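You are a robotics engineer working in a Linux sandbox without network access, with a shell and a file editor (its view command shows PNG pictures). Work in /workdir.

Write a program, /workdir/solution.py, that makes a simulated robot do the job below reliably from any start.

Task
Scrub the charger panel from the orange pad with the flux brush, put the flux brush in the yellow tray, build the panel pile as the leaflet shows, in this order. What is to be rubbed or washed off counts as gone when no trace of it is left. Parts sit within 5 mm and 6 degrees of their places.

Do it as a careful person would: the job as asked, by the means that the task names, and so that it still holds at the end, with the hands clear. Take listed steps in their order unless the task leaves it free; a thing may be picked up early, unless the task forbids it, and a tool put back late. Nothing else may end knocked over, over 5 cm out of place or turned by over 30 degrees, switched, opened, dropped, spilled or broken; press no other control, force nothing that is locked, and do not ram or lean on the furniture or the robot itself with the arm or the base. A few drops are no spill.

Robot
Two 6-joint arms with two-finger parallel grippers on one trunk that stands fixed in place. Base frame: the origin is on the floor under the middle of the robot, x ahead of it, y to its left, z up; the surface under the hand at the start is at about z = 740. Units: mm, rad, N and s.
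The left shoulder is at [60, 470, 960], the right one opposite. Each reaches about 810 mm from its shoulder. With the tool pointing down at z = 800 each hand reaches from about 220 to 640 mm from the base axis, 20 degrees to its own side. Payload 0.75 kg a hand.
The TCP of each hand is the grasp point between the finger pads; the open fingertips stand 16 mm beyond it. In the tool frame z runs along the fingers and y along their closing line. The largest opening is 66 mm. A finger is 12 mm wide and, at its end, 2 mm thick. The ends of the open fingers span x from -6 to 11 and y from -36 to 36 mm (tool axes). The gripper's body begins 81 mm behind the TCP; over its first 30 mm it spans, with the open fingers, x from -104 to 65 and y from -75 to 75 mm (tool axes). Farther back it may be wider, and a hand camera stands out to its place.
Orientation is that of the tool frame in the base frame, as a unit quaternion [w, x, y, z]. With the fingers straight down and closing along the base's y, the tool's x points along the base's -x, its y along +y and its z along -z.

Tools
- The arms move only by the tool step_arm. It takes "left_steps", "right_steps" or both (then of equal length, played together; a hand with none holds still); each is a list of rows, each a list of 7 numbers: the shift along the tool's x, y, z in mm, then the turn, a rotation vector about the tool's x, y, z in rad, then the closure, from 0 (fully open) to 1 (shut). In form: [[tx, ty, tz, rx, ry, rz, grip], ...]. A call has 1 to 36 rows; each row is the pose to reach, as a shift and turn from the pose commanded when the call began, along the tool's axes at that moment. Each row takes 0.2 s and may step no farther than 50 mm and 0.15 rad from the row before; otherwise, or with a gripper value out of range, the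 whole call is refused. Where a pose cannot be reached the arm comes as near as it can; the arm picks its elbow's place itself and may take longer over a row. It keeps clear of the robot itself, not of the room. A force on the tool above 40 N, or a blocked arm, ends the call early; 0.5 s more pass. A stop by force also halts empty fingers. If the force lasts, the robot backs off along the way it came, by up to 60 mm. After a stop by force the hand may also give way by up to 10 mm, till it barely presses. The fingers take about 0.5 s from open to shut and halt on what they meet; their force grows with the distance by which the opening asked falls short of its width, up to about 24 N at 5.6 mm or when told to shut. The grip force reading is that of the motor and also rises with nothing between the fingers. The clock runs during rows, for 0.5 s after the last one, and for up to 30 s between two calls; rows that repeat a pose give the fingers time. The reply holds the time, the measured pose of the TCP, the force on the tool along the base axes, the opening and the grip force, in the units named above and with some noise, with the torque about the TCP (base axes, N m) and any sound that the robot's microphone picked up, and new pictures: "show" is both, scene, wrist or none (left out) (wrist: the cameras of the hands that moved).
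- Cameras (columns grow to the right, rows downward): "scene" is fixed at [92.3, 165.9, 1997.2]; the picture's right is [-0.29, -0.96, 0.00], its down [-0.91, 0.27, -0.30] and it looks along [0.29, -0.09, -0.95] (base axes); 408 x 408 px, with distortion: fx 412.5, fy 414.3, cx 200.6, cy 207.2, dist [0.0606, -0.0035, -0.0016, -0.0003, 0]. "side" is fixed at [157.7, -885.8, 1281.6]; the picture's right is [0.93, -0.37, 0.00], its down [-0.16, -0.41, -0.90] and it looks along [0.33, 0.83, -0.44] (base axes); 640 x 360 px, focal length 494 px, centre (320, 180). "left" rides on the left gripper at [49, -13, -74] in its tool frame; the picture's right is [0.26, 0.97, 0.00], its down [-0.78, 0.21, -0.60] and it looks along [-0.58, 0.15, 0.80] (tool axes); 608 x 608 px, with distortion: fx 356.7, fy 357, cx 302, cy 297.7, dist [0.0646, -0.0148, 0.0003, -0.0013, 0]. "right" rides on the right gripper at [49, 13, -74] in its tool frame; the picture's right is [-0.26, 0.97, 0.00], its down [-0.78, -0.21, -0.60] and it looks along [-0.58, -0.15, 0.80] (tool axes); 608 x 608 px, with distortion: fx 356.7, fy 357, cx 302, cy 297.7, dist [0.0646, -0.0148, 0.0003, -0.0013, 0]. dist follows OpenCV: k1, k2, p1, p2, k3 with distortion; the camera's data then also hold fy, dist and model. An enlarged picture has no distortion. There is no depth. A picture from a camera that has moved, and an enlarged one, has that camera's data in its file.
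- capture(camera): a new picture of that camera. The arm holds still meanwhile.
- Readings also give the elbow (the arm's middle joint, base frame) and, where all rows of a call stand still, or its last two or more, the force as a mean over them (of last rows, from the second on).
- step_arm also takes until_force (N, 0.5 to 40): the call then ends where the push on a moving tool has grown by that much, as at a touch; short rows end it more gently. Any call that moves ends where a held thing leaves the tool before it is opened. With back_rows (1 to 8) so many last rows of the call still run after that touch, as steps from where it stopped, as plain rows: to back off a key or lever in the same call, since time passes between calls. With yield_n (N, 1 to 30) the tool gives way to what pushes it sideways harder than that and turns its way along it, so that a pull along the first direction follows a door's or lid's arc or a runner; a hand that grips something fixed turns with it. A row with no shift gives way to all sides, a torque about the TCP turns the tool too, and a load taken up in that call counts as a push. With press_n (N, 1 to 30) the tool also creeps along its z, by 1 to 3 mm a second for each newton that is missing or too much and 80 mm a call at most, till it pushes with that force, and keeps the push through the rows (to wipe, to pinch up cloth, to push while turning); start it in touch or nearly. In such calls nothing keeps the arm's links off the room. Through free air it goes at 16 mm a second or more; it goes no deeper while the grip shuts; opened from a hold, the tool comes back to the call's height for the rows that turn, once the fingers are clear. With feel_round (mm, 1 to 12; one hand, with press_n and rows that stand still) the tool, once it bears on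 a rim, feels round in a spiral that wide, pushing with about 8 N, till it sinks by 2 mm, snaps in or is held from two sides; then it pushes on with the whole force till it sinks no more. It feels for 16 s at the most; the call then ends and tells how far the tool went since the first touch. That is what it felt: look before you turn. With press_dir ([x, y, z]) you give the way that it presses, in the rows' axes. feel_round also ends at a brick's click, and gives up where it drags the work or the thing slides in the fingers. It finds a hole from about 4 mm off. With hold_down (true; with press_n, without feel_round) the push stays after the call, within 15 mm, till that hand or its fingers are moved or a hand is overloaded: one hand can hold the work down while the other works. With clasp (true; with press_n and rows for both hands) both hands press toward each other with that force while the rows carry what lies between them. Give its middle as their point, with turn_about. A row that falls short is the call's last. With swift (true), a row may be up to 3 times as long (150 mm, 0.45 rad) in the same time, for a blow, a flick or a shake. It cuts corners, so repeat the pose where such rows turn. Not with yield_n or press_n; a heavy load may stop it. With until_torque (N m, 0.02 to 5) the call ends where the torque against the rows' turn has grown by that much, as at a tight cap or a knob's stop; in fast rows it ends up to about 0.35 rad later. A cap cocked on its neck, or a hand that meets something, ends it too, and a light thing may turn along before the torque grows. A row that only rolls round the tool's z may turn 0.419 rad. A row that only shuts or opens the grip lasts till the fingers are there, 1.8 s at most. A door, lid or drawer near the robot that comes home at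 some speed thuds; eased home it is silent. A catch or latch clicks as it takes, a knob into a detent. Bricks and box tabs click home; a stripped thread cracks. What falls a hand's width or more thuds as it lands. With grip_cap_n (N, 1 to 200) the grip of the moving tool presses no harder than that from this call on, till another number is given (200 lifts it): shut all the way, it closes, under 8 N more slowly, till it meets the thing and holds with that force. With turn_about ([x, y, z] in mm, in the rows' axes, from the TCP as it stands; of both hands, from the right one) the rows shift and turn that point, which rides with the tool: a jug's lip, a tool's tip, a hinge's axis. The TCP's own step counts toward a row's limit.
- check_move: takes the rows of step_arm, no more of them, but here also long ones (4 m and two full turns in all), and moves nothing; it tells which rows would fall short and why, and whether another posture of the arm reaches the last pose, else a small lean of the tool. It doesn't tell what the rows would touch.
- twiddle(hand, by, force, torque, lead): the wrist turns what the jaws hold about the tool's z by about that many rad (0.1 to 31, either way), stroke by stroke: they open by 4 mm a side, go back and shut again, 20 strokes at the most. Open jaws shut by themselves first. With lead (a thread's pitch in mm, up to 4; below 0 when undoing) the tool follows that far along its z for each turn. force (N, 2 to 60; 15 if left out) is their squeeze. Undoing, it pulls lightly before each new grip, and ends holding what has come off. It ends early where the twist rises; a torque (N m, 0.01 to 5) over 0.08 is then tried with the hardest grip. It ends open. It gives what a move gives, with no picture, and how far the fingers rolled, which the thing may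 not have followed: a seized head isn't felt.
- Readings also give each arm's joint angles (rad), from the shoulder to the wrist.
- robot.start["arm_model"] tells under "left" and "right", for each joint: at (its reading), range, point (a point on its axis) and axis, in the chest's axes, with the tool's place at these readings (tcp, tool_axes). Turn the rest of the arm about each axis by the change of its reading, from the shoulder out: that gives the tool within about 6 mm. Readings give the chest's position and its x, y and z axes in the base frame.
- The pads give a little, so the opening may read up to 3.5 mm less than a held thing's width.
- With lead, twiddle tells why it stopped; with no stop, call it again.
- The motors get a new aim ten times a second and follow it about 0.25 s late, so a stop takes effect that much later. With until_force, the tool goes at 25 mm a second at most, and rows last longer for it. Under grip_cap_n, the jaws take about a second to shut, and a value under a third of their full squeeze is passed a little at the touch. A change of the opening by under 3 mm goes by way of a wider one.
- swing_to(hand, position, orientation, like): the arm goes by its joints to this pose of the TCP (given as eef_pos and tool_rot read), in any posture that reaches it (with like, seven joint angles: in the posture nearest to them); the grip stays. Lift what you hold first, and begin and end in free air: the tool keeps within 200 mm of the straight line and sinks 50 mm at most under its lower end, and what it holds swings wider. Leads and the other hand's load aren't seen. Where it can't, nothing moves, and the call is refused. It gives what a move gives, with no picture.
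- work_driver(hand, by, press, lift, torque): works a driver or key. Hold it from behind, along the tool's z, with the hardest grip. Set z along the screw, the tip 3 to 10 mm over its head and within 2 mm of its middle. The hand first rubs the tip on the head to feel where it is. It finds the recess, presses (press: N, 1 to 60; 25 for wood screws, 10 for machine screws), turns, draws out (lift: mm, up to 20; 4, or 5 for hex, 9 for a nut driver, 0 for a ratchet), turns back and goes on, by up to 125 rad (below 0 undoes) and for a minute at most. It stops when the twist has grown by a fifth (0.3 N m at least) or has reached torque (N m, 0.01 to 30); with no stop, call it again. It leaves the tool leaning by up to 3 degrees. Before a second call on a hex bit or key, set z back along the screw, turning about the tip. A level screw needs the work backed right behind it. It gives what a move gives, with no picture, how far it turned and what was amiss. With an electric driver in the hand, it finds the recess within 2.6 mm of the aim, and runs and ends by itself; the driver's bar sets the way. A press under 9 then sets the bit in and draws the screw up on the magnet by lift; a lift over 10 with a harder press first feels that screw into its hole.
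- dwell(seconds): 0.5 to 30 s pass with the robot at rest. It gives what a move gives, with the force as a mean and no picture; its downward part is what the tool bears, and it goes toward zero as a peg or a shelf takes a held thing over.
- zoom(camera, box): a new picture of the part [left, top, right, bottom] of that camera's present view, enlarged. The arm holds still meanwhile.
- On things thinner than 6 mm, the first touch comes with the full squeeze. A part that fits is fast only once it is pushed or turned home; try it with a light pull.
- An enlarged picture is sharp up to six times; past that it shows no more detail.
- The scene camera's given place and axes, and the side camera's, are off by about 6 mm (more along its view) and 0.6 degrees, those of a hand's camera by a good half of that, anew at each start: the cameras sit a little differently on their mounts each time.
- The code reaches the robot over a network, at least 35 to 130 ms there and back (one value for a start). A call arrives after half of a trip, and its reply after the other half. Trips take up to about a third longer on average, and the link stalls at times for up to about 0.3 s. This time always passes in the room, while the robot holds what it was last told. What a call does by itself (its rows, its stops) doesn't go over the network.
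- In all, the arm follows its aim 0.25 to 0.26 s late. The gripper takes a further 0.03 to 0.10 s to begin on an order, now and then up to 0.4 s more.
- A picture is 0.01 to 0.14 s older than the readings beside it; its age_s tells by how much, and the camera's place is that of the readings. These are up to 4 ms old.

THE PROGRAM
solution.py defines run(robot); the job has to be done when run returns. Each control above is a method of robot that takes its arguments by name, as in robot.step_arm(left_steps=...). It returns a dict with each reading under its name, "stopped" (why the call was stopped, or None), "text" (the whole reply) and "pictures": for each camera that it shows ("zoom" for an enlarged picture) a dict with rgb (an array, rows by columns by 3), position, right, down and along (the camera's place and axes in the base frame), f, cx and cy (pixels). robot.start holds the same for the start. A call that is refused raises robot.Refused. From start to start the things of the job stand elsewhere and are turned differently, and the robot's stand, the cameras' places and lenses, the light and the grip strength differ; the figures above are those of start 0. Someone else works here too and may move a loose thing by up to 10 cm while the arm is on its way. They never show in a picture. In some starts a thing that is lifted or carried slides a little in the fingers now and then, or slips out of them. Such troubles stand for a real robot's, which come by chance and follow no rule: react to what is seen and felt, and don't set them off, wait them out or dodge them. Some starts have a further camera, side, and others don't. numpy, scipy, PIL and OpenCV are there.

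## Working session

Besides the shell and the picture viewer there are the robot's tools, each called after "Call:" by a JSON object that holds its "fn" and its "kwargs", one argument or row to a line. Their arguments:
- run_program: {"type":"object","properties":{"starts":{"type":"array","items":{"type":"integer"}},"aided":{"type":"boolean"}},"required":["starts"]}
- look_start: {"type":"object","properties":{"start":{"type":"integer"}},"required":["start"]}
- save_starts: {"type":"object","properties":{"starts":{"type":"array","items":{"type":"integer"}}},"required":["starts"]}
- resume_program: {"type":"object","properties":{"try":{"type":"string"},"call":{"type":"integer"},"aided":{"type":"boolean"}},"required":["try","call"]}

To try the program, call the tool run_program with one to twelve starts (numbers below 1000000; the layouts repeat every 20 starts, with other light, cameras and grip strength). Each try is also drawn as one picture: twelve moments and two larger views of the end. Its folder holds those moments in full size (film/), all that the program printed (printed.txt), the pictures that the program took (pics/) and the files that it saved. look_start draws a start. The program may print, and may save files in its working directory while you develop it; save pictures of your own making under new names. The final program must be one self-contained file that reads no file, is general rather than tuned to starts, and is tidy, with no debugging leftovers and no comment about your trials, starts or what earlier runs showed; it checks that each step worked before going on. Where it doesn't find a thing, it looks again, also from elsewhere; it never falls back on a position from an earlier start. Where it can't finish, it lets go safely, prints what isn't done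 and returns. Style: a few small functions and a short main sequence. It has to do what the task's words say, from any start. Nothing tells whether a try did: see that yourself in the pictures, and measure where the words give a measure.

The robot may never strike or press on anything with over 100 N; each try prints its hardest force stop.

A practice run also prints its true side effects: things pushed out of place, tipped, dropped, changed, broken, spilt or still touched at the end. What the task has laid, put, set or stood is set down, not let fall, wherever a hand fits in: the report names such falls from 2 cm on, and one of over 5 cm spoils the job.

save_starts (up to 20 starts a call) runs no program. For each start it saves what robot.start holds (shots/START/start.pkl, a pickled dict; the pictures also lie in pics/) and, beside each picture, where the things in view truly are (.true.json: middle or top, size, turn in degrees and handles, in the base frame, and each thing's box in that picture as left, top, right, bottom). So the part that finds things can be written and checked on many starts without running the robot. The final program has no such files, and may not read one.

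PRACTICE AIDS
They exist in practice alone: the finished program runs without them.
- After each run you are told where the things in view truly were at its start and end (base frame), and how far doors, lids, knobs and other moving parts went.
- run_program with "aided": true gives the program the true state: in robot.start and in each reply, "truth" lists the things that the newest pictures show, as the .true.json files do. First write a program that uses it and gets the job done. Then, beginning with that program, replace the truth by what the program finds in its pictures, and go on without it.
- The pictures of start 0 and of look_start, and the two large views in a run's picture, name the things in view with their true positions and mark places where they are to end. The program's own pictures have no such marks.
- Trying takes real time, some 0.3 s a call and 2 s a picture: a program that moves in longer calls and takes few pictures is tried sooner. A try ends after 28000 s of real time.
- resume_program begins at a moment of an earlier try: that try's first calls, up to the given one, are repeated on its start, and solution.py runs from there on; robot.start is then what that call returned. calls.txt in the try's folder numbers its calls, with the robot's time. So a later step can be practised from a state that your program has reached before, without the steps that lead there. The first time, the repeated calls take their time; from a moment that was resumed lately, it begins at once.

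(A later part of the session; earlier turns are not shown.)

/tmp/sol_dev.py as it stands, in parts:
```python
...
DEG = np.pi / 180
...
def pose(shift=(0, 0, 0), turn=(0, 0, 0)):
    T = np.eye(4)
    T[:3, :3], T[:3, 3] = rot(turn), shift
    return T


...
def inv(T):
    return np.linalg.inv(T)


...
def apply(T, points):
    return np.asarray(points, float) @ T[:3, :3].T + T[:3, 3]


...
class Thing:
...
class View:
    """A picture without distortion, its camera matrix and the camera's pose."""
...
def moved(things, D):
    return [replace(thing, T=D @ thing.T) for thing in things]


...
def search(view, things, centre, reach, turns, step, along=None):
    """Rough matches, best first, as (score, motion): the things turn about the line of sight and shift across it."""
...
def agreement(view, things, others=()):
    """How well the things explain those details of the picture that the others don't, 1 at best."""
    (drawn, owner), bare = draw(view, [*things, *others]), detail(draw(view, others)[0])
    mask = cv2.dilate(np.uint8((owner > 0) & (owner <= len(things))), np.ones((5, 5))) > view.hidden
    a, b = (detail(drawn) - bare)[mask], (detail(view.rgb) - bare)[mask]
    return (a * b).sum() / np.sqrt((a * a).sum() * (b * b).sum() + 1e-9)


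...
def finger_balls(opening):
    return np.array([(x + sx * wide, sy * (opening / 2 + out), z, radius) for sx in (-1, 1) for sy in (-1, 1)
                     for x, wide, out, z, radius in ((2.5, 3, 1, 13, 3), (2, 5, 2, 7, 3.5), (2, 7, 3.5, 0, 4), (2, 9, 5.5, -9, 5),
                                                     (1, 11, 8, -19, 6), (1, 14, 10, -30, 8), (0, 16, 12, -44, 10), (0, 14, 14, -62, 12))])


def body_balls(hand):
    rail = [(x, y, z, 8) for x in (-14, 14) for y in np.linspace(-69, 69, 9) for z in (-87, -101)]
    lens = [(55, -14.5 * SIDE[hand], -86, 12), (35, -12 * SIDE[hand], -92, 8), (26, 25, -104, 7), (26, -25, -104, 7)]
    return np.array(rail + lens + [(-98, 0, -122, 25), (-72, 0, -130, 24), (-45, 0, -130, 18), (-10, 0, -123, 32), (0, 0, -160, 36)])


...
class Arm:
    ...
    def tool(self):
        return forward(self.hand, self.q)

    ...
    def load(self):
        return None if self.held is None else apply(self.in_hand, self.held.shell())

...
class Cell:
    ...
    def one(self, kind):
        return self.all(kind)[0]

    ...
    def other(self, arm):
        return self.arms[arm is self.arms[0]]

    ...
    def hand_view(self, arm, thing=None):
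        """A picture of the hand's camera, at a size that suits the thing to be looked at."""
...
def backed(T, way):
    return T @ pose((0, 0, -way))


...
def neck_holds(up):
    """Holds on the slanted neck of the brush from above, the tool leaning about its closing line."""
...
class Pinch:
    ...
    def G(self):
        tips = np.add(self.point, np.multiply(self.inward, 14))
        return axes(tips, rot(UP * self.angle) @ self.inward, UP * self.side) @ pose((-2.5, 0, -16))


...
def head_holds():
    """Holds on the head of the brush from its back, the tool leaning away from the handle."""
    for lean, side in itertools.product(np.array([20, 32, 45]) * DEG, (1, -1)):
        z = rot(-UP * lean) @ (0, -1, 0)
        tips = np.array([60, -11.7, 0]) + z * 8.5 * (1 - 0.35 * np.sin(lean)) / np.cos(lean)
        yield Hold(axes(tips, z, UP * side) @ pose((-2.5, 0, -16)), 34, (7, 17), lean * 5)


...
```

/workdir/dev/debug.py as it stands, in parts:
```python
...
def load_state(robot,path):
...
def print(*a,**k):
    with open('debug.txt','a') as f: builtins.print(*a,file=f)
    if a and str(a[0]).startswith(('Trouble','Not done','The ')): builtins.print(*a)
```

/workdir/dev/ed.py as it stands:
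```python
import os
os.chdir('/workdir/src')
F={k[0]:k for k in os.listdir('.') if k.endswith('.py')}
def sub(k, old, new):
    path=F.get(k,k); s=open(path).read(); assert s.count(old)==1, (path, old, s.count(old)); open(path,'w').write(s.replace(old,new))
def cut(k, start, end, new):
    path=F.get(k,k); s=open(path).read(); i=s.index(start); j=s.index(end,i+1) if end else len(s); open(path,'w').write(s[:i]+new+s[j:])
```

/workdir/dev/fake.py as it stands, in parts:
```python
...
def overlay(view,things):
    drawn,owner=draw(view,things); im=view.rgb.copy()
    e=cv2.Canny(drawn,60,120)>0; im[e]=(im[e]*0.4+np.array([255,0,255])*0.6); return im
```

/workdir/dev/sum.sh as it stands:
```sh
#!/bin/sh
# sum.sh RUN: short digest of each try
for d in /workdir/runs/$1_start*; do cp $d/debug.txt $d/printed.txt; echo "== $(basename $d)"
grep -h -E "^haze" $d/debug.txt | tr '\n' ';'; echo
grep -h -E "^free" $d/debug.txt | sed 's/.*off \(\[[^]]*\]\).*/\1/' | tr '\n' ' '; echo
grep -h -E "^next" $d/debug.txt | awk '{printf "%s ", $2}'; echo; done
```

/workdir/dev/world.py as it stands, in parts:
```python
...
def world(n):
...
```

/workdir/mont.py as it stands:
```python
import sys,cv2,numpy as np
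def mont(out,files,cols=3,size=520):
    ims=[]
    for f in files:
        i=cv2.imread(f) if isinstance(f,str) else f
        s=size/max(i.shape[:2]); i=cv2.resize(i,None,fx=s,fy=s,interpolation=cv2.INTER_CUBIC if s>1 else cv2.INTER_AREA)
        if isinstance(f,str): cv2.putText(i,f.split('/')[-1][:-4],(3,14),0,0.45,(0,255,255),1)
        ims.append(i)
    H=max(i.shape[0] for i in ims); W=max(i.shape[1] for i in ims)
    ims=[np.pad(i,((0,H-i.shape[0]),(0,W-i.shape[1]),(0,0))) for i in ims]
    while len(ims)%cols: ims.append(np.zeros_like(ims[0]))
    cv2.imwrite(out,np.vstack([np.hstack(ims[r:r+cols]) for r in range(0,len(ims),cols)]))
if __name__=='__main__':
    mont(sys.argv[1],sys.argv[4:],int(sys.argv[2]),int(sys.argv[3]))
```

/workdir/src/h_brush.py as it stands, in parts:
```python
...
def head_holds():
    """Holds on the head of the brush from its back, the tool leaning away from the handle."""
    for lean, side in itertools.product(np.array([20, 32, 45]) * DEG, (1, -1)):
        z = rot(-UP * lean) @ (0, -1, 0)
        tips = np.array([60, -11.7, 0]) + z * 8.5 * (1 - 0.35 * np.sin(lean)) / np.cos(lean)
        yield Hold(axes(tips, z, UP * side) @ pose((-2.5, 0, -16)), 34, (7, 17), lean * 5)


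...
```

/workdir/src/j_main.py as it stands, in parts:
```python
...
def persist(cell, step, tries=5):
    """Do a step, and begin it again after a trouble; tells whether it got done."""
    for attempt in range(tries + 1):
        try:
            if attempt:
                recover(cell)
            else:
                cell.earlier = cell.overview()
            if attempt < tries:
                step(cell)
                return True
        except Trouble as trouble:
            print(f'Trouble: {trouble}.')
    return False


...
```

```bash
cd /workdir && cat > dev/miss.py <<'EOF'
"""miss.py 'name cx cy yaw  x y x y ...' ...: how far each panel lies from its place"""
import sys,numpy as np
for line in sys.stdin:
    n,*v=line.split(); v=np.array(v,float); a=np.radians(v[2]); R=np.array([[np.cos(a),-np.sin(a)],[np.sin(a),np.cos(a)]])
    l=(v[3:].reshape(-1,2)-v[:2])@R; print(n,np.hypot(l[:,0],abs(l[:,1])-45).round(1),'mean out',(abs(l[:,1])-45).mean().round(1),'sides',int((l[:,1]>0).sum()))
EOF
python dev/miss.py <<'EOF'
85 500 104 -93 455 106 548 100 453 107 544 102 453 107 545 100
86 573 52 104 617 64 527 43 618 62 616 63 529 39 529 42
74 555 28 0 556 -18 554 -17 555 -17 554 75 556 72 556 74
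71 592 -63 -83 549 -67 639 -58 638 -59 547 -68 548 -68 639 -57
62 480 93 -96 435 99 432 97 526 89 527 89 525 89 435 97
64 418 0 -87 373 -1 375 -2 466 2 374 -2 464 3 463 1
70 540 40 -101 496 46 496 49 587 32 586 29 583 31 493 49
72 548 140 -83 503 135 504 134 593 147 503 134 595 145 594 146
EOF
dev/sum.sh 050; for s in 86 64 70 72; do grep -B7 "Trouble" runs/050_start$s/debug.txt | cut -c1-130; echo; done
```

```text
85 [0.4 3.5 2.2 1.  2.2 1.6] mean out 1.1 sides 3
86 [1.2 3.  1.6 0.7 2.1 0.9] mean out 0.6 sides 3
74 [1.4 1.  0.  2.2 1.4 1.4] mean out 0.5 sides 3
71 [2.2 2.4 2.  0.6 0.8 2.4] mean out 0.6 sides 3
62 [1.3 3.3 1.4 2.4 0.7 0.7] mean out 1.2 sides 3
64 [1.4 2.  3.1 1.  1.2 1.4] mean out 0.2 sides 3
70 [2.6 0.4 2.9 3.  1.2 2.9] mean out 1.0 sides 3
72 [0.6 0.8 1.6 0.6 2.4 1.4] mean out 0.7 sides 3
== 050_start62
haze [1.23 1.74 1.29];
[ 0.3 -1.   1.2  0.1 -0.  -0.2] [ 0.1  0.2 -0.1 -0.1  0.3  0. ] [-1.3 -0.6 -0.4  0.4 -0.2 -0.4] [-0.6 -1.   0.1  0.3 -0.1 -0.3] 
move move move move move turn_over move 
== 050_start64
haze [1.66 1.67 1.42];
[-0.1  0.8 -0.2  0.  -0.1  0.1] [ 1.9 -1.3  3.7 -0.6  0.1  0.2] [ 0.4  0.9  1.9 -0.  -0.4  0.4] [-1.  -0.2 -0.9 -0.1  0.3 -0.3] 
move move move move move move move turn_over move 
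== 050_start70
haze [2.09 1.8  1.45];
[-0.8 -1.5 -1.  -0.1  0.1 -0.2] [ 1.   3.5 -1.4  0.3  0.1  0.3] [-2.2 -0.8  0.2  0.3 -0.3  0.5] [ 0.8 -0.1  0.9 -0.3 -0.2 -0.2] 
move move move move move move move turn_over move 
== 050_start71
haze [9.01 3.61 1.74];haze [1.52 1.73 1.68];
[-0.2  1.5 -3.9  0.2  0.1 -0.1] [ 0.1  1.1 -2.9  0.3 -0.1  0.1] [ 1.   2.4  1.8  0.2 -0.5  0.1] [ 1.6 -0.1  3.6 -0.4 -0.5 -0.2] 
move move move move move move move move move turn_over move 
== 050_start72
haze [1.24 1.39 1.79];
[-0.8 -0.8 -1.3 -0.2  0.2 -0. ] [ 0.1  2.6 -0.7 -0.1  0.1  0.3] [-1.  -1.1  0.7 -0.1  0.1 -0.3] [-0.4  0.7 -0.4 -0.2 -0.2  0.5] 
move move move move move move move move turn_over move 
== 050_start74
haze [1.8  2.03 1.51];
[ 0.5  1.6  2.  -0.1 -0.6 -0.5] [ 0.4 -0.2  1.3 -0.1 -0.4  0.1] [ 0.1 -0.6  0.8 -0.3 -0.1 -0.1] [ 0.7 -0.4  2.7 -0.1 -0.5  0. ] 
move move move move move move move turn_over move 
== 050_start85
haze [1.73 1.77 1.04];
[ 0.6  0.6 -0.6 -0.1  0.3  0.1] [-0.   0.2 -0.3 -0.3 -0.1  0.1] [-0.3 -0.1  0.2 -0.1 -0.2 -0.3] [ 0.2 -1.2  1.4 -0.  -0.3 -0.2] 
move move move move move turn_over turn_over move 
== 050_start86
haze [1.39 3.03 1.15];
[ 1.4 -0.1  0.7  0.4  0.  -0.2] [ 1.9 -1.1  4.6 -0.5 -0.4  0.3] [-2.6  1.1  0.4  0.1 -0.3  0.7] [-0.3 -0.3 -0.1 -0.4  0.2 -0.2] 
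move pull_nearer move move move move move move move move move move move turn_over move 
off carrier [ 0.  0. -0. -0. -0. -0.]
look 60 panel 78/78 [ 0.   0.2 -0.  -0.   0.  -0. ]
off panel [-1.81 45.51  6.   -0.   -0.    1.  ]
next move [383.8 218.2 740.   -0.   -0.   -1.6] ['left', 14, '']
look 61 panel 57/59 [-0.3 -1.5 -1.2 -0.4 -0.3  0.2]
look 62 panel 3/32 [ 22.8 -10.1   1.4  -0.8   0.3 -18.8]
look 63 panel 7/42 [  5.9 -12.4  -8.    1.    0.3 -20.5]
Trouble: the panel is not where it was.

off carrier [ 0. -0. -0.  0. -0.  0.]
look 80 panel 79/79 [ 0.2 -0.4  0.  -0.   0.  -0.2]
off panel [-0.09 45.72 26.2  -0.   -0.   -0.05]
next move [251.5 188.9 740.   -0.   -0.   -1.6] ['left', 3, '']
look 81 panel 74/75 [-0.1  0.3 -0.1 -0.3  0.2  0.2]
look 82 panel 3/44 [ 2.6 -3.4 -0.7 -0.1  0.1 -2. ]
look 83 panel 3/35 [-32.3  -5.3  -2.    0.1   0.   24.5]
Trouble: the panel is not where it was.

   then t=688 off [ 0.9 -0.4  0.7  0.2 -0.   0.1] F [1.5, 1.1, 6.7]
look 94 carrier 34/35 [-0.  -0.2 -0.   0.  -0.  -0. ]
off carrier [0. 0. 0. 0. 0. 0.]
next move [ 360.  -150.   740.     0.     0.     3.1] ['left', 14, '']
look 95 panel 77/77 [ 2.5 -2.2  1.5  0.4 -0.4  0.8]
look 96 panel 1/48 [ 2.7  0.8 -0.  -0.  -0.  -0.6]
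look 97 panel 2/28 [ -6.4 -24.3   6.   -0.3   0.2  10.4]
Trouble: the panel is not where it was.

width 10.8
brush meeting [360.94 -89.28 900.     1.     0.36   0.63] 24.247437643330624
look 14 brush 8/8 [-0.1 -3.2  2.1 -1.7  0.4 -2. ]
look 15 brush 8/8 [ 0.4 -0.5  0.7  0.  -0.4  0. ]
brush met t=177 off [-0.2  0.   1.5 -0.   0.  -0.2] F [-1.1, 6.4, 3.4]
snap 16
width 0.0
Trouble: the fingers missed the brush.
```

```bash
cd /workdir/runs/050_start72 && grep -n -E "brush|width" debug.txt | sed -n 1,24p | cut -c1-120; grep -B12 -A3 "Trouble" ../050_start85/debug.txt | cut -c1-130; python ../../mont.py /tmp/m.png 3 440 look013.jpg look015.jpg look016.jpg look028.jpg look030.jpg look031.jpg
```

```text
10:look 9 brush 44/44 [0. 0. 0. 0. 0. 0.]
16:brush 1.7453292519943295 right 0.0
17:look 12 brush 22/22 [ 0.9  1.2 -0.  -0.   0.   1.3]
18:look 13 brush 22/22 [ 0.4 -0.7 -0.2 -0.   0.1  0.3]
21:width 10.8
22:brush meeting [360.94 -89.28 900.     1.     0.36   0.63] 24.247437643330624
23:look 14 brush 8/8 [-0.1 -3.2  2.1 -1.7  0.4 -2. ]
24:look 15 brush 8/8 [ 0.4 -0.5  0.7  0.  -0.4  0. ]
25:brush met t=177 off [-0.2  0.   1.5 -0.   0.  -0.2] F [-1.1, 6.4, 3.4]
27:width 0.0
28:Trouble: the fingers missed the brush.
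42:brush 1.7453292519943295 right 0.0
43:look 27 brush 24/24 [ 2.1  3.1 -0.1 -0.   0.   0.3]
44:look 28 brush 20/20 [-0.  -0.3 -0.2  0.   0.   0.3]
47:width 11.1
48:brush meeting [361.51 -89.28 900.     1.     0.36   0.63] 24.240731965191262
49:look 29 brush 8/8 [-0.1 -0.6  2.3 -2.2 -1.1 -4.3]
50:look 30 brush 6/8 [-1.7 -0.2  0.2  0.6  2.4  2.7]
51:look 31 brush 7/8 [-1.2 -1.2  1.4  0.7  4.6  4.8]
52:brush met t=248 off [-0.6 -0.6 -0.4 -0.  -0.3 -0. ] F [3.3, -3.8, 2.7]
54:width 13.4
96:brush meeting [361.51 -89.28 900.     1.     0.36   0.63] 24.240731965191262
97:look 46 brush 15/22 [ 3.9 -2.3 -1.6  2.1  0.2  3.8]
98:look 47 brush 18/23 [-1.2  4.5 -3.5  0.3 -0.4 -1.3]
look 96 panel 79/79 [ 1.9 -1.3 -0.  -0.  -0.  -0.3]
off panel [ 1.27 47.95 46.4   0.    0.   -0.29]
next turn_over [294.5 103.8 762.6   2.4   2.   -0. ] ['left', '', '', '', '', '']
turn left Pinch(point=(80, -32, 0.8), inward=(-1, 0, 0), span=160, sink=0, angle=0.0, side=1) 35.0 [294.59 104.07 745.    -0.     
look 97 panel 50/55 [-4.4 -3.9 -3.4 -0.1  0.9 -0.5]
look 98 panel 39/42 [ 1.4  1.5  0.1  0.3  0.  -0.2]
under t=658 off [-0.  -0.6 -0.3  0.2 -0.1 -0.1] F [-4.6, 3.8, 6.0]
snap 99
risen t=663 off [ 0.6 -1.2  2.2  0.1 -0.5  0. ] F [2.3, -2.1, -7.0]
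snap 100
width 2.0
snap 101
Trouble: the left arm stopped: stopped in row 8 (left hand): the held thing left the tool; the commanded pose is now the measured 
look 102 carrier 34/35 [ 0. -0. -0.  0.  0. -0.]
look 103 holder 30/45 [ 0.5  1.4 -0.  -0.  -0.  -0.3]
look 104 tray 27/27 [ 0.1 -0.1 -0.   0.   0.  -0.2]
```

View /tmp/m.png

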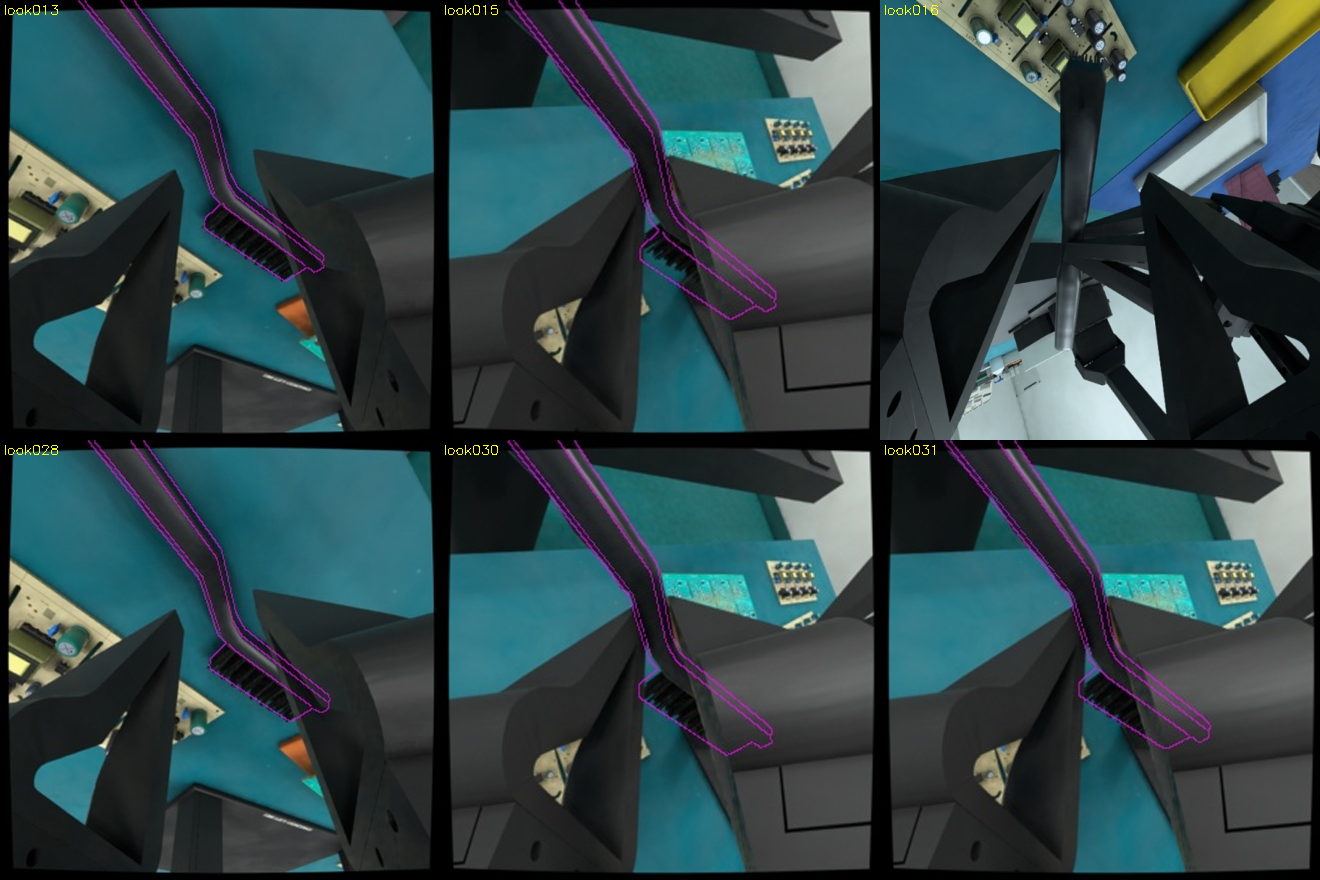

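```bash
cd /workdir && python - <<'EOF'
import glob,re,cv2,numpy as np
ims=[]
for d in sorted(glob.glob('runs/049_start*')+glob.glob('runs/050_start*')):
    L=open(d+'/printed.txt').read().split('\n')
    for i,l in enumerate(L):
        if l.startswith('brush met'):
            n=int(L[i+1].split()[1]); w=L[i+2].split()[1]
            im=cv2.imread(f'{d}/look{n:03d}.jpg')[40:460,130:480]; im=np.uint8(255*(im/255.)**0.6); im=cv2.resize(im,(250,300))
            cv2.putText(im,f'{d[-2:]} w{w}',(4,16),0,0.55,(0,0,255),2); ims.append(im)
            if float(w)>5: break
while len(ims)%6: ims.append(ims[0]*0)
cv2.imwrite('/tmp/m.png',np.vstack([np.hstack(ims[i:i+6]) for i in range(0,len(ims),6)]))
EOF
```

```text
(no output)
```

View /tmp/m.png

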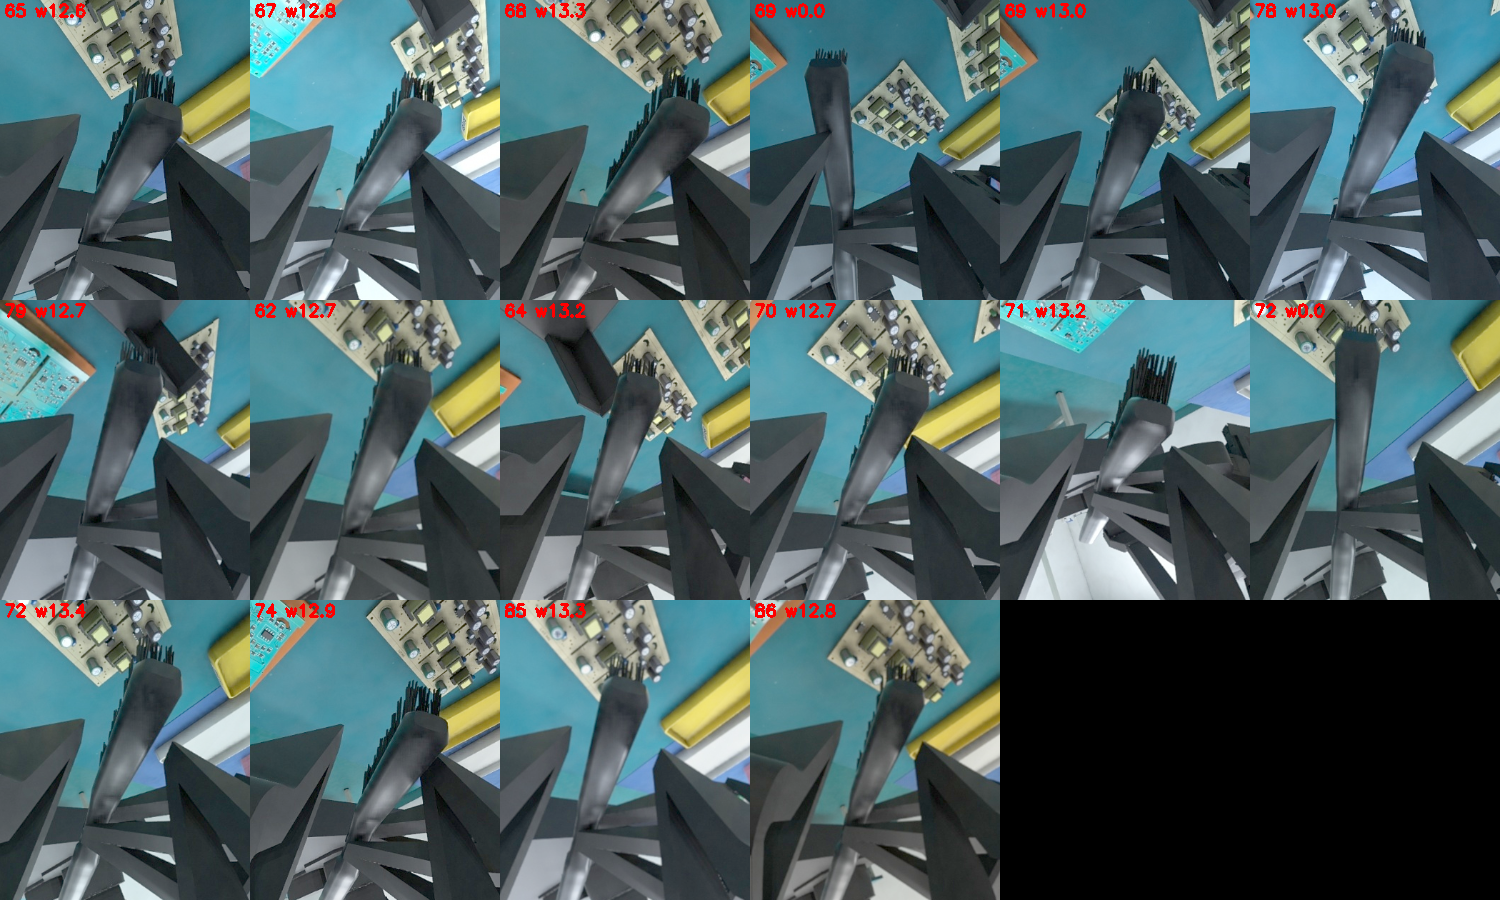

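```bash
cd /workdir && ls runs/050_start72/pics | sed -n 30,36p; grep -n "capture" runs/050_start72/calls.txt | sed -n 12,16p; grep -n "capture" runs/050_start72/log.txt | sed -n 12,16p | cut -c1-200; cat dev/fake.py | head -20; python - <<'EOF'
import json,glob
f=sorted(glob.glob('/workdir/runs/050_start72/pics/*_left.json'))[6]; print(f,json.load(open(f)))
EOF
```

```text
019_zoom.png
020_zoom.json
020_zoom.png
021_zoom.json
021_zoom.png
023_zoom.json
023_zoom.png
57:57 152.3 s capture
65:65 167.8 s capture
67:67 169.4 s capture
75:75 177.2 s capture
102:102 220.7 s capture
import pickle, sys, numpy as np, cv2, importlib.util, subprocess
subprocess.run('cd /workdir; cat src/[a-z]_*.py dev/debug.py > /tmp/sol_dev.py',shell=True)
sys.path.insert(0,'/tmp')
from sol_dev import *
import sol_dev as S
class Fake:
    class Refused(Exception): pass
    def __init__(s,n):
        d=pickle.load(open(f'/workdir/data/m{n}.pkl','rb')); s.d=d
        s.start=dict(d['start']); s.start.update(d['reply']); s.start['truth']=d['start']['truth']; s.n=0; s.shown=[]
    def zoom(s,camera,box):
        s.n+=1
        sc=s.start['pictures']['scene']; k=408/(box[2]-box[0])
        K=np.array([[sc['f']*k,0,(sc['cx']-box[0])*k],[0,sc['f']*k,(sc['cy']-box[1])*k],[0,0,1]])
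        out=None
        for t in [s.d['full']]+([t for _,t in s.d['tiles']] if k>1.3 else []):
            Kt=np.array([[t['f'],0,t['cx']],[0,t['f'],t['cy']],[0,0,1]]); H=K@np.linalg.inv(Kt)
            im=t['rgb']; r=t['f']/K[0,0]
            if r>1.2: im=cv2.GaussianBlur(im,(0,0),0.45*r)
            w=cv2.warpPerspective(im,H,(408,408),flags=cv2.INTER_CUBIC,borderMode=cv2.BORDER_REPLICATE)
/workdir/runs/050_start72/pics/097_left.json {'position': [437.4, 9.8, 936.4], 'right': [0.6918, -0.5664, 0.4479], 'down': [-0.6046, -0.1153, 0.7882], 'along': [-0.3948, -0.816, -0.4222], 'f': 356.7, 'cx': 302.0, 'cy': 297.7, 'fy': 357.0, 'dist': [0.0646, -0.0148, 0.0003, -0.0013, 0], 'model': 'radial', 'age_s': 0.101}
```

```bash
cd /workdir && cat > dev/t43.py <<'EOF'
from fake import *
import glob,json,re,time
S.DEBUG=lambda *a:None
class R:
    def __init__(s): s.start={}
cases=[]
for d in sorted(glob.glob('/workdir/runs/049_start*')+glob.glob('/workdir/runs/050_start*')):
    L=open(d+'/printed.txt').read().split('\n'); log=open(d+'/log.txt').read().split('\n')
    calls=[l.split() for l in open(d+'/calls.txt')]
    for i,l in enumerate(L):
        if not l.startswith('brush met'): continue
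        t=float(re.search(r't=(\d+)',l)[1]); w=float(L[i+2].split()[1])
        cell=load_state(R(),d+'/state1.pkl')
        rows=[x for x in log if x and float(x.split()[0])<t+1.3]
        while 'capture' not in rows[-1]: rows.pop()
        hand=rows[-1].split()[2]; tt=float(rows[-1].split()[0])
        for h in ('left','right'):
            x=[x for x in rows if x.split()[2]==h][-1]
            cell.reply[f'{h}_joint angles']=eval(re.search(r'q=(\[.*?\])',x)[1]); cell.reply[f'{h}_grip_width']=float(re.search(r'w=([\d.]+)',x)[1])
        n=[int(c[0]) for c in calls if c and c[-1]=='capture' and abs(float(c[1])-tt)<0.06][-1]
        f=f'{d}/pics/{n:03d}_{hand}'; pic=json.load(open(f+'.json')); pic['rgb']=cv2.imread(f+'.png')[...,::-1].copy()
        taker=cell.arms[hand=='right']; giver=cell.other(taker); brush=cell.one('brush')
        cell.call=lambda *a,pic=pic,hand=hand,**k:{'pictures':{hand:pic}}
        hold=min(head_holds(),key=lambda h:np.linalg.norm(apply(taker.tool@inv(h.G),(7,-2,0))-apply(giver.tool,(2.5,0,11))))
        brush.T=taker.tool@inv(hold.G)
        cases.append((d[-2:],w,cell.hand_view(taker,brush),brush.T,giver.tool,taker.tool))
        if w>5: break
pickle.dump([(n,w,vars(v),*r) for n,w,v,*r in cases],open('/workdir/data/handover.pkl','wb'))
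EOF
cat > dev/t44.py <<'EOF'
from fake import *
import time,builtins
print=builtins.print
ims=[]
for n,w,v,T,giver,taker in pickle.load(open('/workdir/data/handover.pkl','rb')):
    view=View(**v); hub=backed(giver,-10); t0=time.time()
    b=Thing('brush',T)
    def D(a,s=0): return hub@pose((0,0,s),(0,a*DEG,0))@inv(hub)
    sc={(a,s):agreement(view,moved([b],D(a,s))) for a in range(-24,25,3) for s in (-4,-2,0,2,4)}
    a,s=max(sc,key=sc.get)
    head=lambda T: apply(inv(taker)@T,(60,-11.7,0))
    print(n,w,'best',a,s,round(sc[a,s],2),'head',head(T).round(1),head(D(a,s)@T).round(1),np.array([max(sc[k,u] for u in (-4,-2,0,2,4)) for k in range(-24,25,3)]).round(2),round(time.time()-t0,1))
    im=overlay(view,moved([b],D(a,s)))[...,::-1]; k=len(im)/608; im=cv2.resize(im[int(40*k):int(560*k),int(100*k):int(533*k)],(250,300)); im=np.uint8(255*(im/255.)**0.6)
    cv2.putText(im,f'{n} {a} {s}',(4,16),0,0.55,(0,0,255),2); ims.append(im)
while len(ims)%6: ims.append(ims[0]*0)
cv2.imwrite('/tmp/m.png',np.vstack([np.hstack(ims[i:i+6]) for i in range(0,len(ims),6)]))
EOF
cd dev && python t43.py && python t44.py
```

```text
Traceback (most recent call last):
  File "/workdir/dev/t43.py", line 15, in <module>
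    while 'capture' not in rows[-1]: rows.pop()
                           ~~~~^^^^
IndexError: list index out of range
```

View /tmp/m.png

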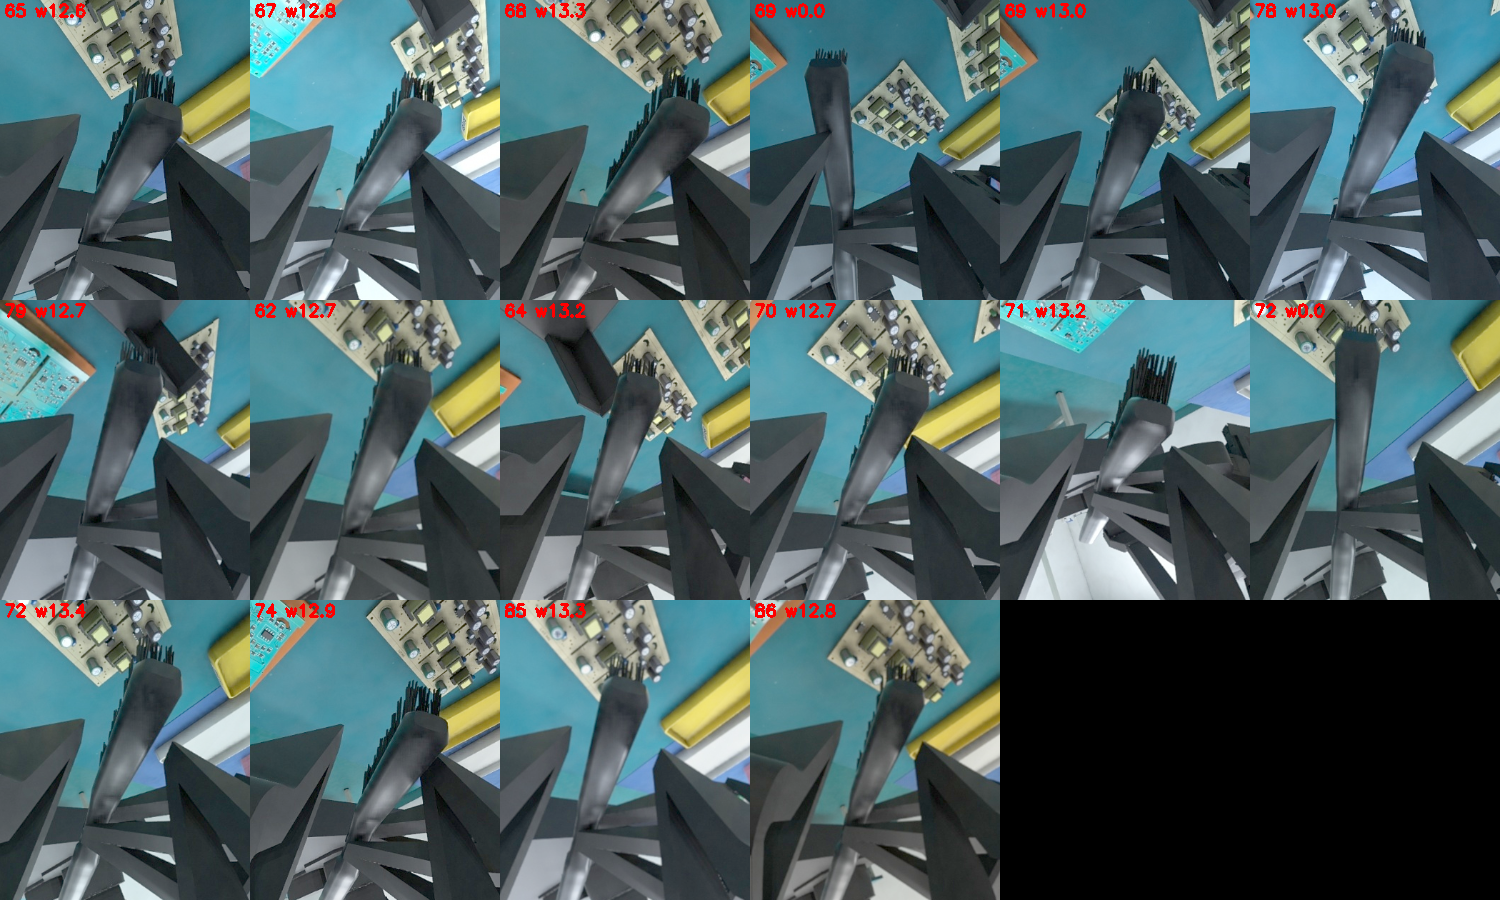

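```bash
cd /workdir/dev && python - <<'EOF'
s=open('t43.py').read()
a=s.index("        rows=["); b=s.index("        for h in ('left'")
s=s[:a]+"""        n,tt=min([(int(c[0]),float(c[1])) for c in calls if c and c[-1]=='capture'],key=lambda c:abs(c[1]-t))
        rows=[x for x in log if x and float(x.split()[0])<tt+0.15]; hand=rows[-1].split()[2]
"""+s[b:]
s=s.replace("        n=[int(c[0]) for c in calls if c and c[-1]=='capture' and abs(float(c[1])-tt)<0.06][-1]\n","")
s=s.replace("f=f'{d}/pics/{n:03d}_{hand}';","ref=cv2.imread(f'{d}/look{int(L[i+1].split()[1]):03d}.jpg').astype(int); f=min(sorted(glob.glob(f'{d}/pics/*_{hand}.png'))[:16],key=lambda f:abs(cv2.imread(f)-ref).mean())[:-4];")
open('t43.py','w').write(s)
EOF
python t43.py && python t44.py
```

```text
65 12.6 best -24 -4 0.09 head [2.5 0.  8. ] [-2.1 24.3  7.7] [ 0.09  0.06  0.07  0.04  0.05  0.08  0.08  0.08  0.05  0.03  0.02  0.01  0.01  0.05  0.04  0.02 -0.  ] 2.6
67 12.8 best -6 0 0.11 head [2.5 0.  8. ] [2.2 4.6 8. ] [0.07 0.04 0.05 0.   0.04 0.09 0.11 0.02 0.02 0.01 0.05 0.04 0.04 0.03 0.05 0.03 0.01] 3.2
68 13.3 best -9 4 0.14 head [ 2.5 -0.   8. ] [2.1 3.7 8. ] [ 0.04  0.04  0.01  0.01  0.03  0.14  0.07  0.01  0.06  0.04  0.04  0.04  0.03 -0.02  0.02  0.05  0.05] 2.7
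69 0.0 best 18 -2 0.19 head [2.5 0.  8. ] [  0.5 -14.2   7.5] [0.08 0.02 0.05 0.07 0.04 0.05 0.02 0.05 0.04 0.02 0.04 0.06 0.17 0.16 0.19 0.06 0.06] 3.1
69 13.0 best -3 4 0.12 head [ 2.5 -0.   8. ] [ 2.  -1.5  7.9] [0.08 0.04 0.05 0.07 0.06 0.04 0.04 0.12 0.11 0.05 0.06 0.08 0.02 0.04 0.04 0.02 0.01] 3.2
78 13.0 best -3 4 0.19 head [ 2.5 -0.   8. ] [ 2.2 -1.6  8. ] [ 0.04  0.06  0.03  0.05  0.03  0.05  0.01  0.19  0.05  0.08  0.11  0.06  0.05  0.05  0.05  0.04 -0.02] 2.8
79 12.7 best 0 2 0.22 head [2.5 0.  8. ] [ 2.5 -2.   8. ] [0.03 0.02 0.03 0.01 0.03 0.06 0.05 0.19 0.22 0.12 0.11 0.03 0.08 0.03 0.08 0.04 0.02] 3.0
62 12.7 best -3 0 0.13 head [2.5 0.  8. ] [2.5 2.5 8. ] [ 0.02  0.05  0.03  0.03  0.05  0.05  0.08  0.13  0.12  0.07  0.04  0.02  0.01  0.03  0.02  0.02 -0.  ] 2.6
64 13.2 best 0 2 0.11 head [2.5 0.  8. ] [ 2.2 -2.   8. ] [0.08 0.06 0.06 0.01 0.04 0.04 0.05 0.04 0.11 0.05 0.09 0.06 0.03 0.03 0.02 0.02 0.02] 3.3
70 12.7 best -3 -4 0.12 head [2.5 0.  8. ] [2.3 6.4 8. ] [0.06 0.04 0.06 0.1  0.04 0.1  0.09 0.12 0.03 0.05 0.03 0.03 0.02 0.04 0.06 0.02 0.  ] 3.2
71 13.2 best 0 2 0.09 head [ 2.5 -0.   7. ] [ 2.5 -2.   7. ] [ 0.06  0.04  0.05  0.02 -0.01 -0.01  0.03  0.04  0.09  0.06  0.04  0.03  0.04  0.05  0.05  0.03  0.02] 2.7
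72 0.0 best 9 4 0.2 head [ 2.5 -0.   8. ] [  2.4 -10.9   7.9] [ 0.06  0.02  0.01 -0.02  0.04  0.03  0.02  0.04  0.04  0.07  0.05  0.2   0.16  0.15  0.05  0.04  0.05] 2.7
72 13.4 best -3 2 0.13 head [ 2.5 -0.   8. ] [2.5 0.3 8. ] [0.02 0.01 0.02 0.05 0.04 0.04 0.   0.13 0.09 0.06 0.08 0.05 0.06 0.01 0.02 0.07 0.02] 2.8
74 12.9 best -6 2 0.1 head [2.5 0.  8. ] [2.6 3.4 8. ] [ 0.09  0.05  0.02  0.01  0.04  0.09  0.1   0.09  0.04 -0.    0.06  0.04  0.03 -0.    0.03  0.04  0.05] 2.9
85 13.3 best 0 4 0.1 head [ 2.5 -0.   8. ] [ 2.5 -4.   8. ] [ 0.04  0.04  0.09  0.03  0.01  0.05  0.04  0.04  0.1   0.07  0.07  0.07  0.05  0.02  0.04  0.01 -0.01] 2.8
86 12.8 best -3 2 0.21 head [2.5 0.  8. ] [2.4 0.5 8. ] [0.19 0.11 0.   0.03 0.03 0.06 0.1  0.21 0.19 0.09 0.06 0.04 0.04 0.01 0.05 0.03 0.01] 3.5
```

View /tmp/m.png

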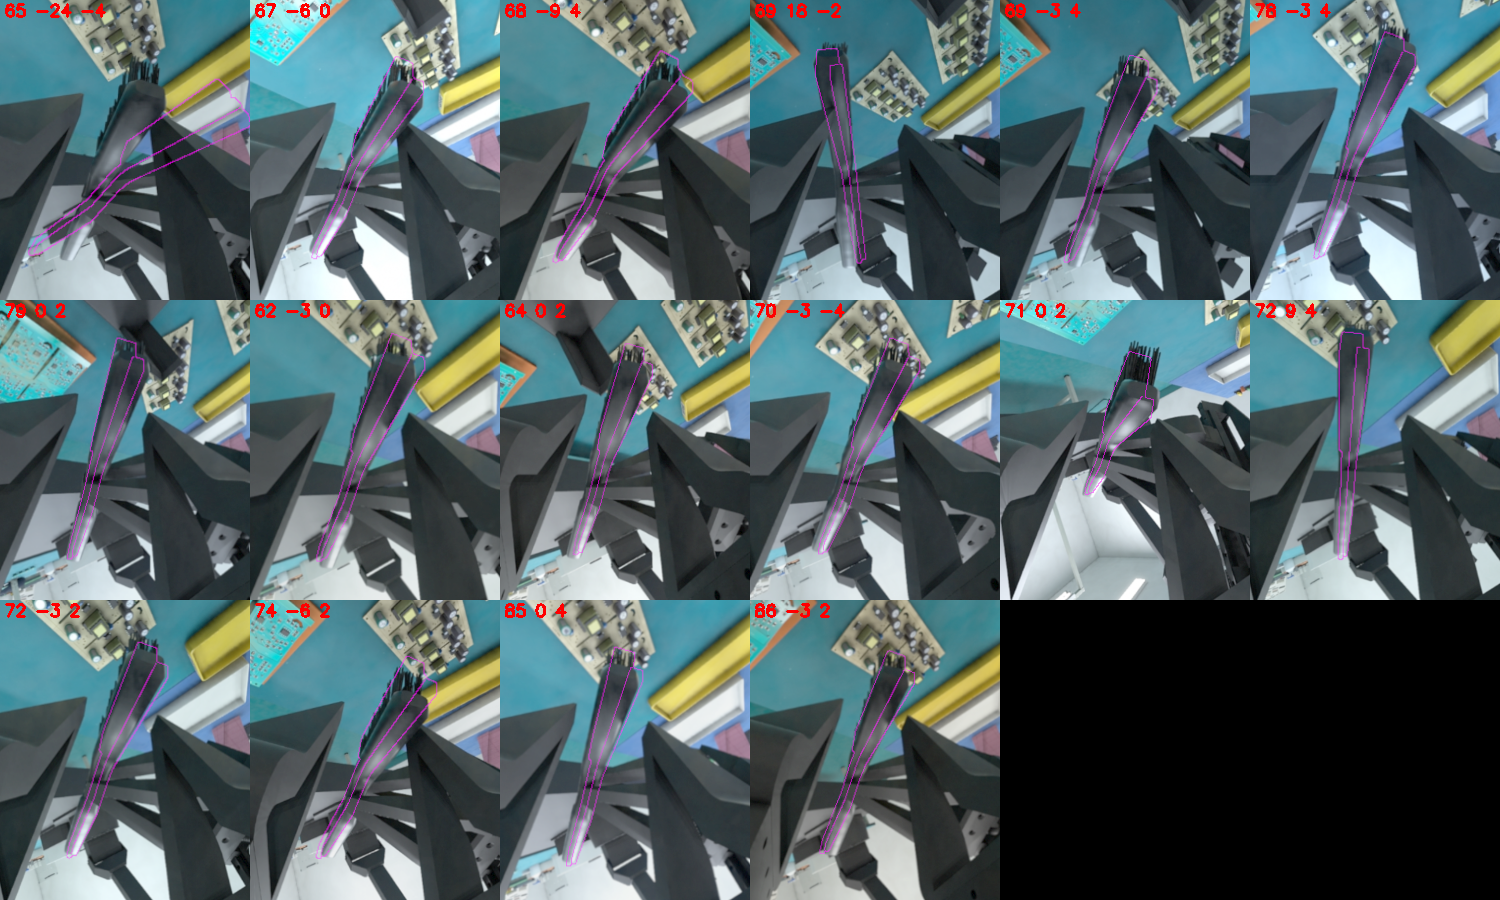

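```bash
cd /workdir && python - <<'EOF'
import sys; sys.path.insert(0,'/workdir/dev')
from ed import *
sub('h',"pose((-2.5, 0, -16)), 34, (7, 17), lean * 5)","pose((-2.5, 0, -16)), 54, (7, 17), lean * 5)")
sub('j',"        except Trouble as trouble:","        except (Trouble, ValueError, cv2.error) as trouble:")
EOF
cat dev/t17.py | head -30; cd dev; cat > t45.py <<'EOF'
from world import *
import builtins; print=builtins.print
S.SAY=lambda *a:None
# gap between the two hands at the hand-over, for each pair of holds
c=world(5); a,b=c.arms
for op in (34,54):
    worst=[]
    for g in neck_holds(1):
        if g.G[0,2]<-0.15: continue
        for h in head_holds():
            A=finger_balls(11); A=np.vstack([A,body_balls('right')]); B=finger_balls(op)
            pa,pb=apply(g.G,A[:,:3]),apply(h.G,B[:,:3])
            worst.append((np.linalg.norm(pa[:,None]-pb,axis=-1)-A[:,None,3]-B[:,3]).min())
    print(op,np.round(np.percentile(worst,[0,10,50]),1))
EOF
python t45.py
```

```text
from world import *
import time
def dry(n):
    c=world(n); t0=time.time(); out=[]
    panel=[p for p in c.all('panel') if p.T[2,2]<0][0]; brush=c.one('brush')
    S.SAY=lambda *a: out.append(' '.join(str(np.round(x,1)) if not isinstance(x,str) else x for x in a))
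    def fake_move(cell,thing,arm,hold,T): out.append('HOP'); thing.T=T
    def fake_take(cell,arm,thing,hold): arm.hold=hold
    S.take=fake_take; S.move=fake_move
    plans=[best_brushing(c,c.other(g),panel,head_holds()) for g in c.arms]
    out.append(str([(round(p[0],1),p[1] and round(p[1].cost/5/DEG),p[1] and round(p[1].G[2,1]),round(p[2]/DEG),round(p[3]/DEG)) for p in plans]).replace('np.float64',''))
    out.append(f'[{time.time()-t0:.0f}s]')
    try:
        giver=take_brush(c,np.minimum(tray_costs(c),40)+[[p[0]] for p in plans]+[np.inf if hold.G[0, 2] < -0.15 else 0 for hold in holds(brush)]); taker=c.other(giver); _,hold,*stance=plans[c.arms.index(giver)]
        M=meeting(c,brush,[(giver,giver.hold),(taker,hold)])
        out.append(f'[{time.time()-t0:.0f}s]')
        set_q(c,giver,inverse(giver.hand,raised(brush.T@giver.hold.G,35))); giver.held=brush; giver.in_hand=inv(giver.hold.G); giver.opening=0
        qg=inverse(giver.hand,M@giver.hold.G); out.append(f'r{len(giver.route(qg))}'); set_q(c,giver,qg); brush.T=M
        taker.opening=34
        qt=inverse(taker.hand,backed(M@hold.G,70)); out.append(f'r{len(taker.route(qt))}')
        qt=inverse(taker.hand,M@hold.G); out.append(f'gap{taker.clearance(qt,c.blocks(taker,[brush]))[0]:.0f}'); set_q(c,taker,qt)
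        out.append(f'{qg.round(1)} {qt.round(1)}')
        giver.held=None; taker.held=brush; taker.in_hand=inv(hold.G); taker.opening=0; giver.opening=27
        set_q(c,giver,inverse(giver.hand,backed(M@giver.hold.G,70))); out.append(f'r{len(giver.route(PARKED))}'); set_q(c,giver,PARKED)
        out.append(f'r{len(taker.route(inverse(taker.hand,raised(brushing(panel,[(-42,4)],hold.G,*stance)[0],30))))}')
    except Trouble as e: out.append(str(e).upper())
    print(n,' '.join(out),f'{time.time()-t0:.0f}s',flush=True)
for n in sys.argv[1:]: dry(int(n))
34 [17.1 19.6 30.8]
54 [12.  15.2 27.7]
```

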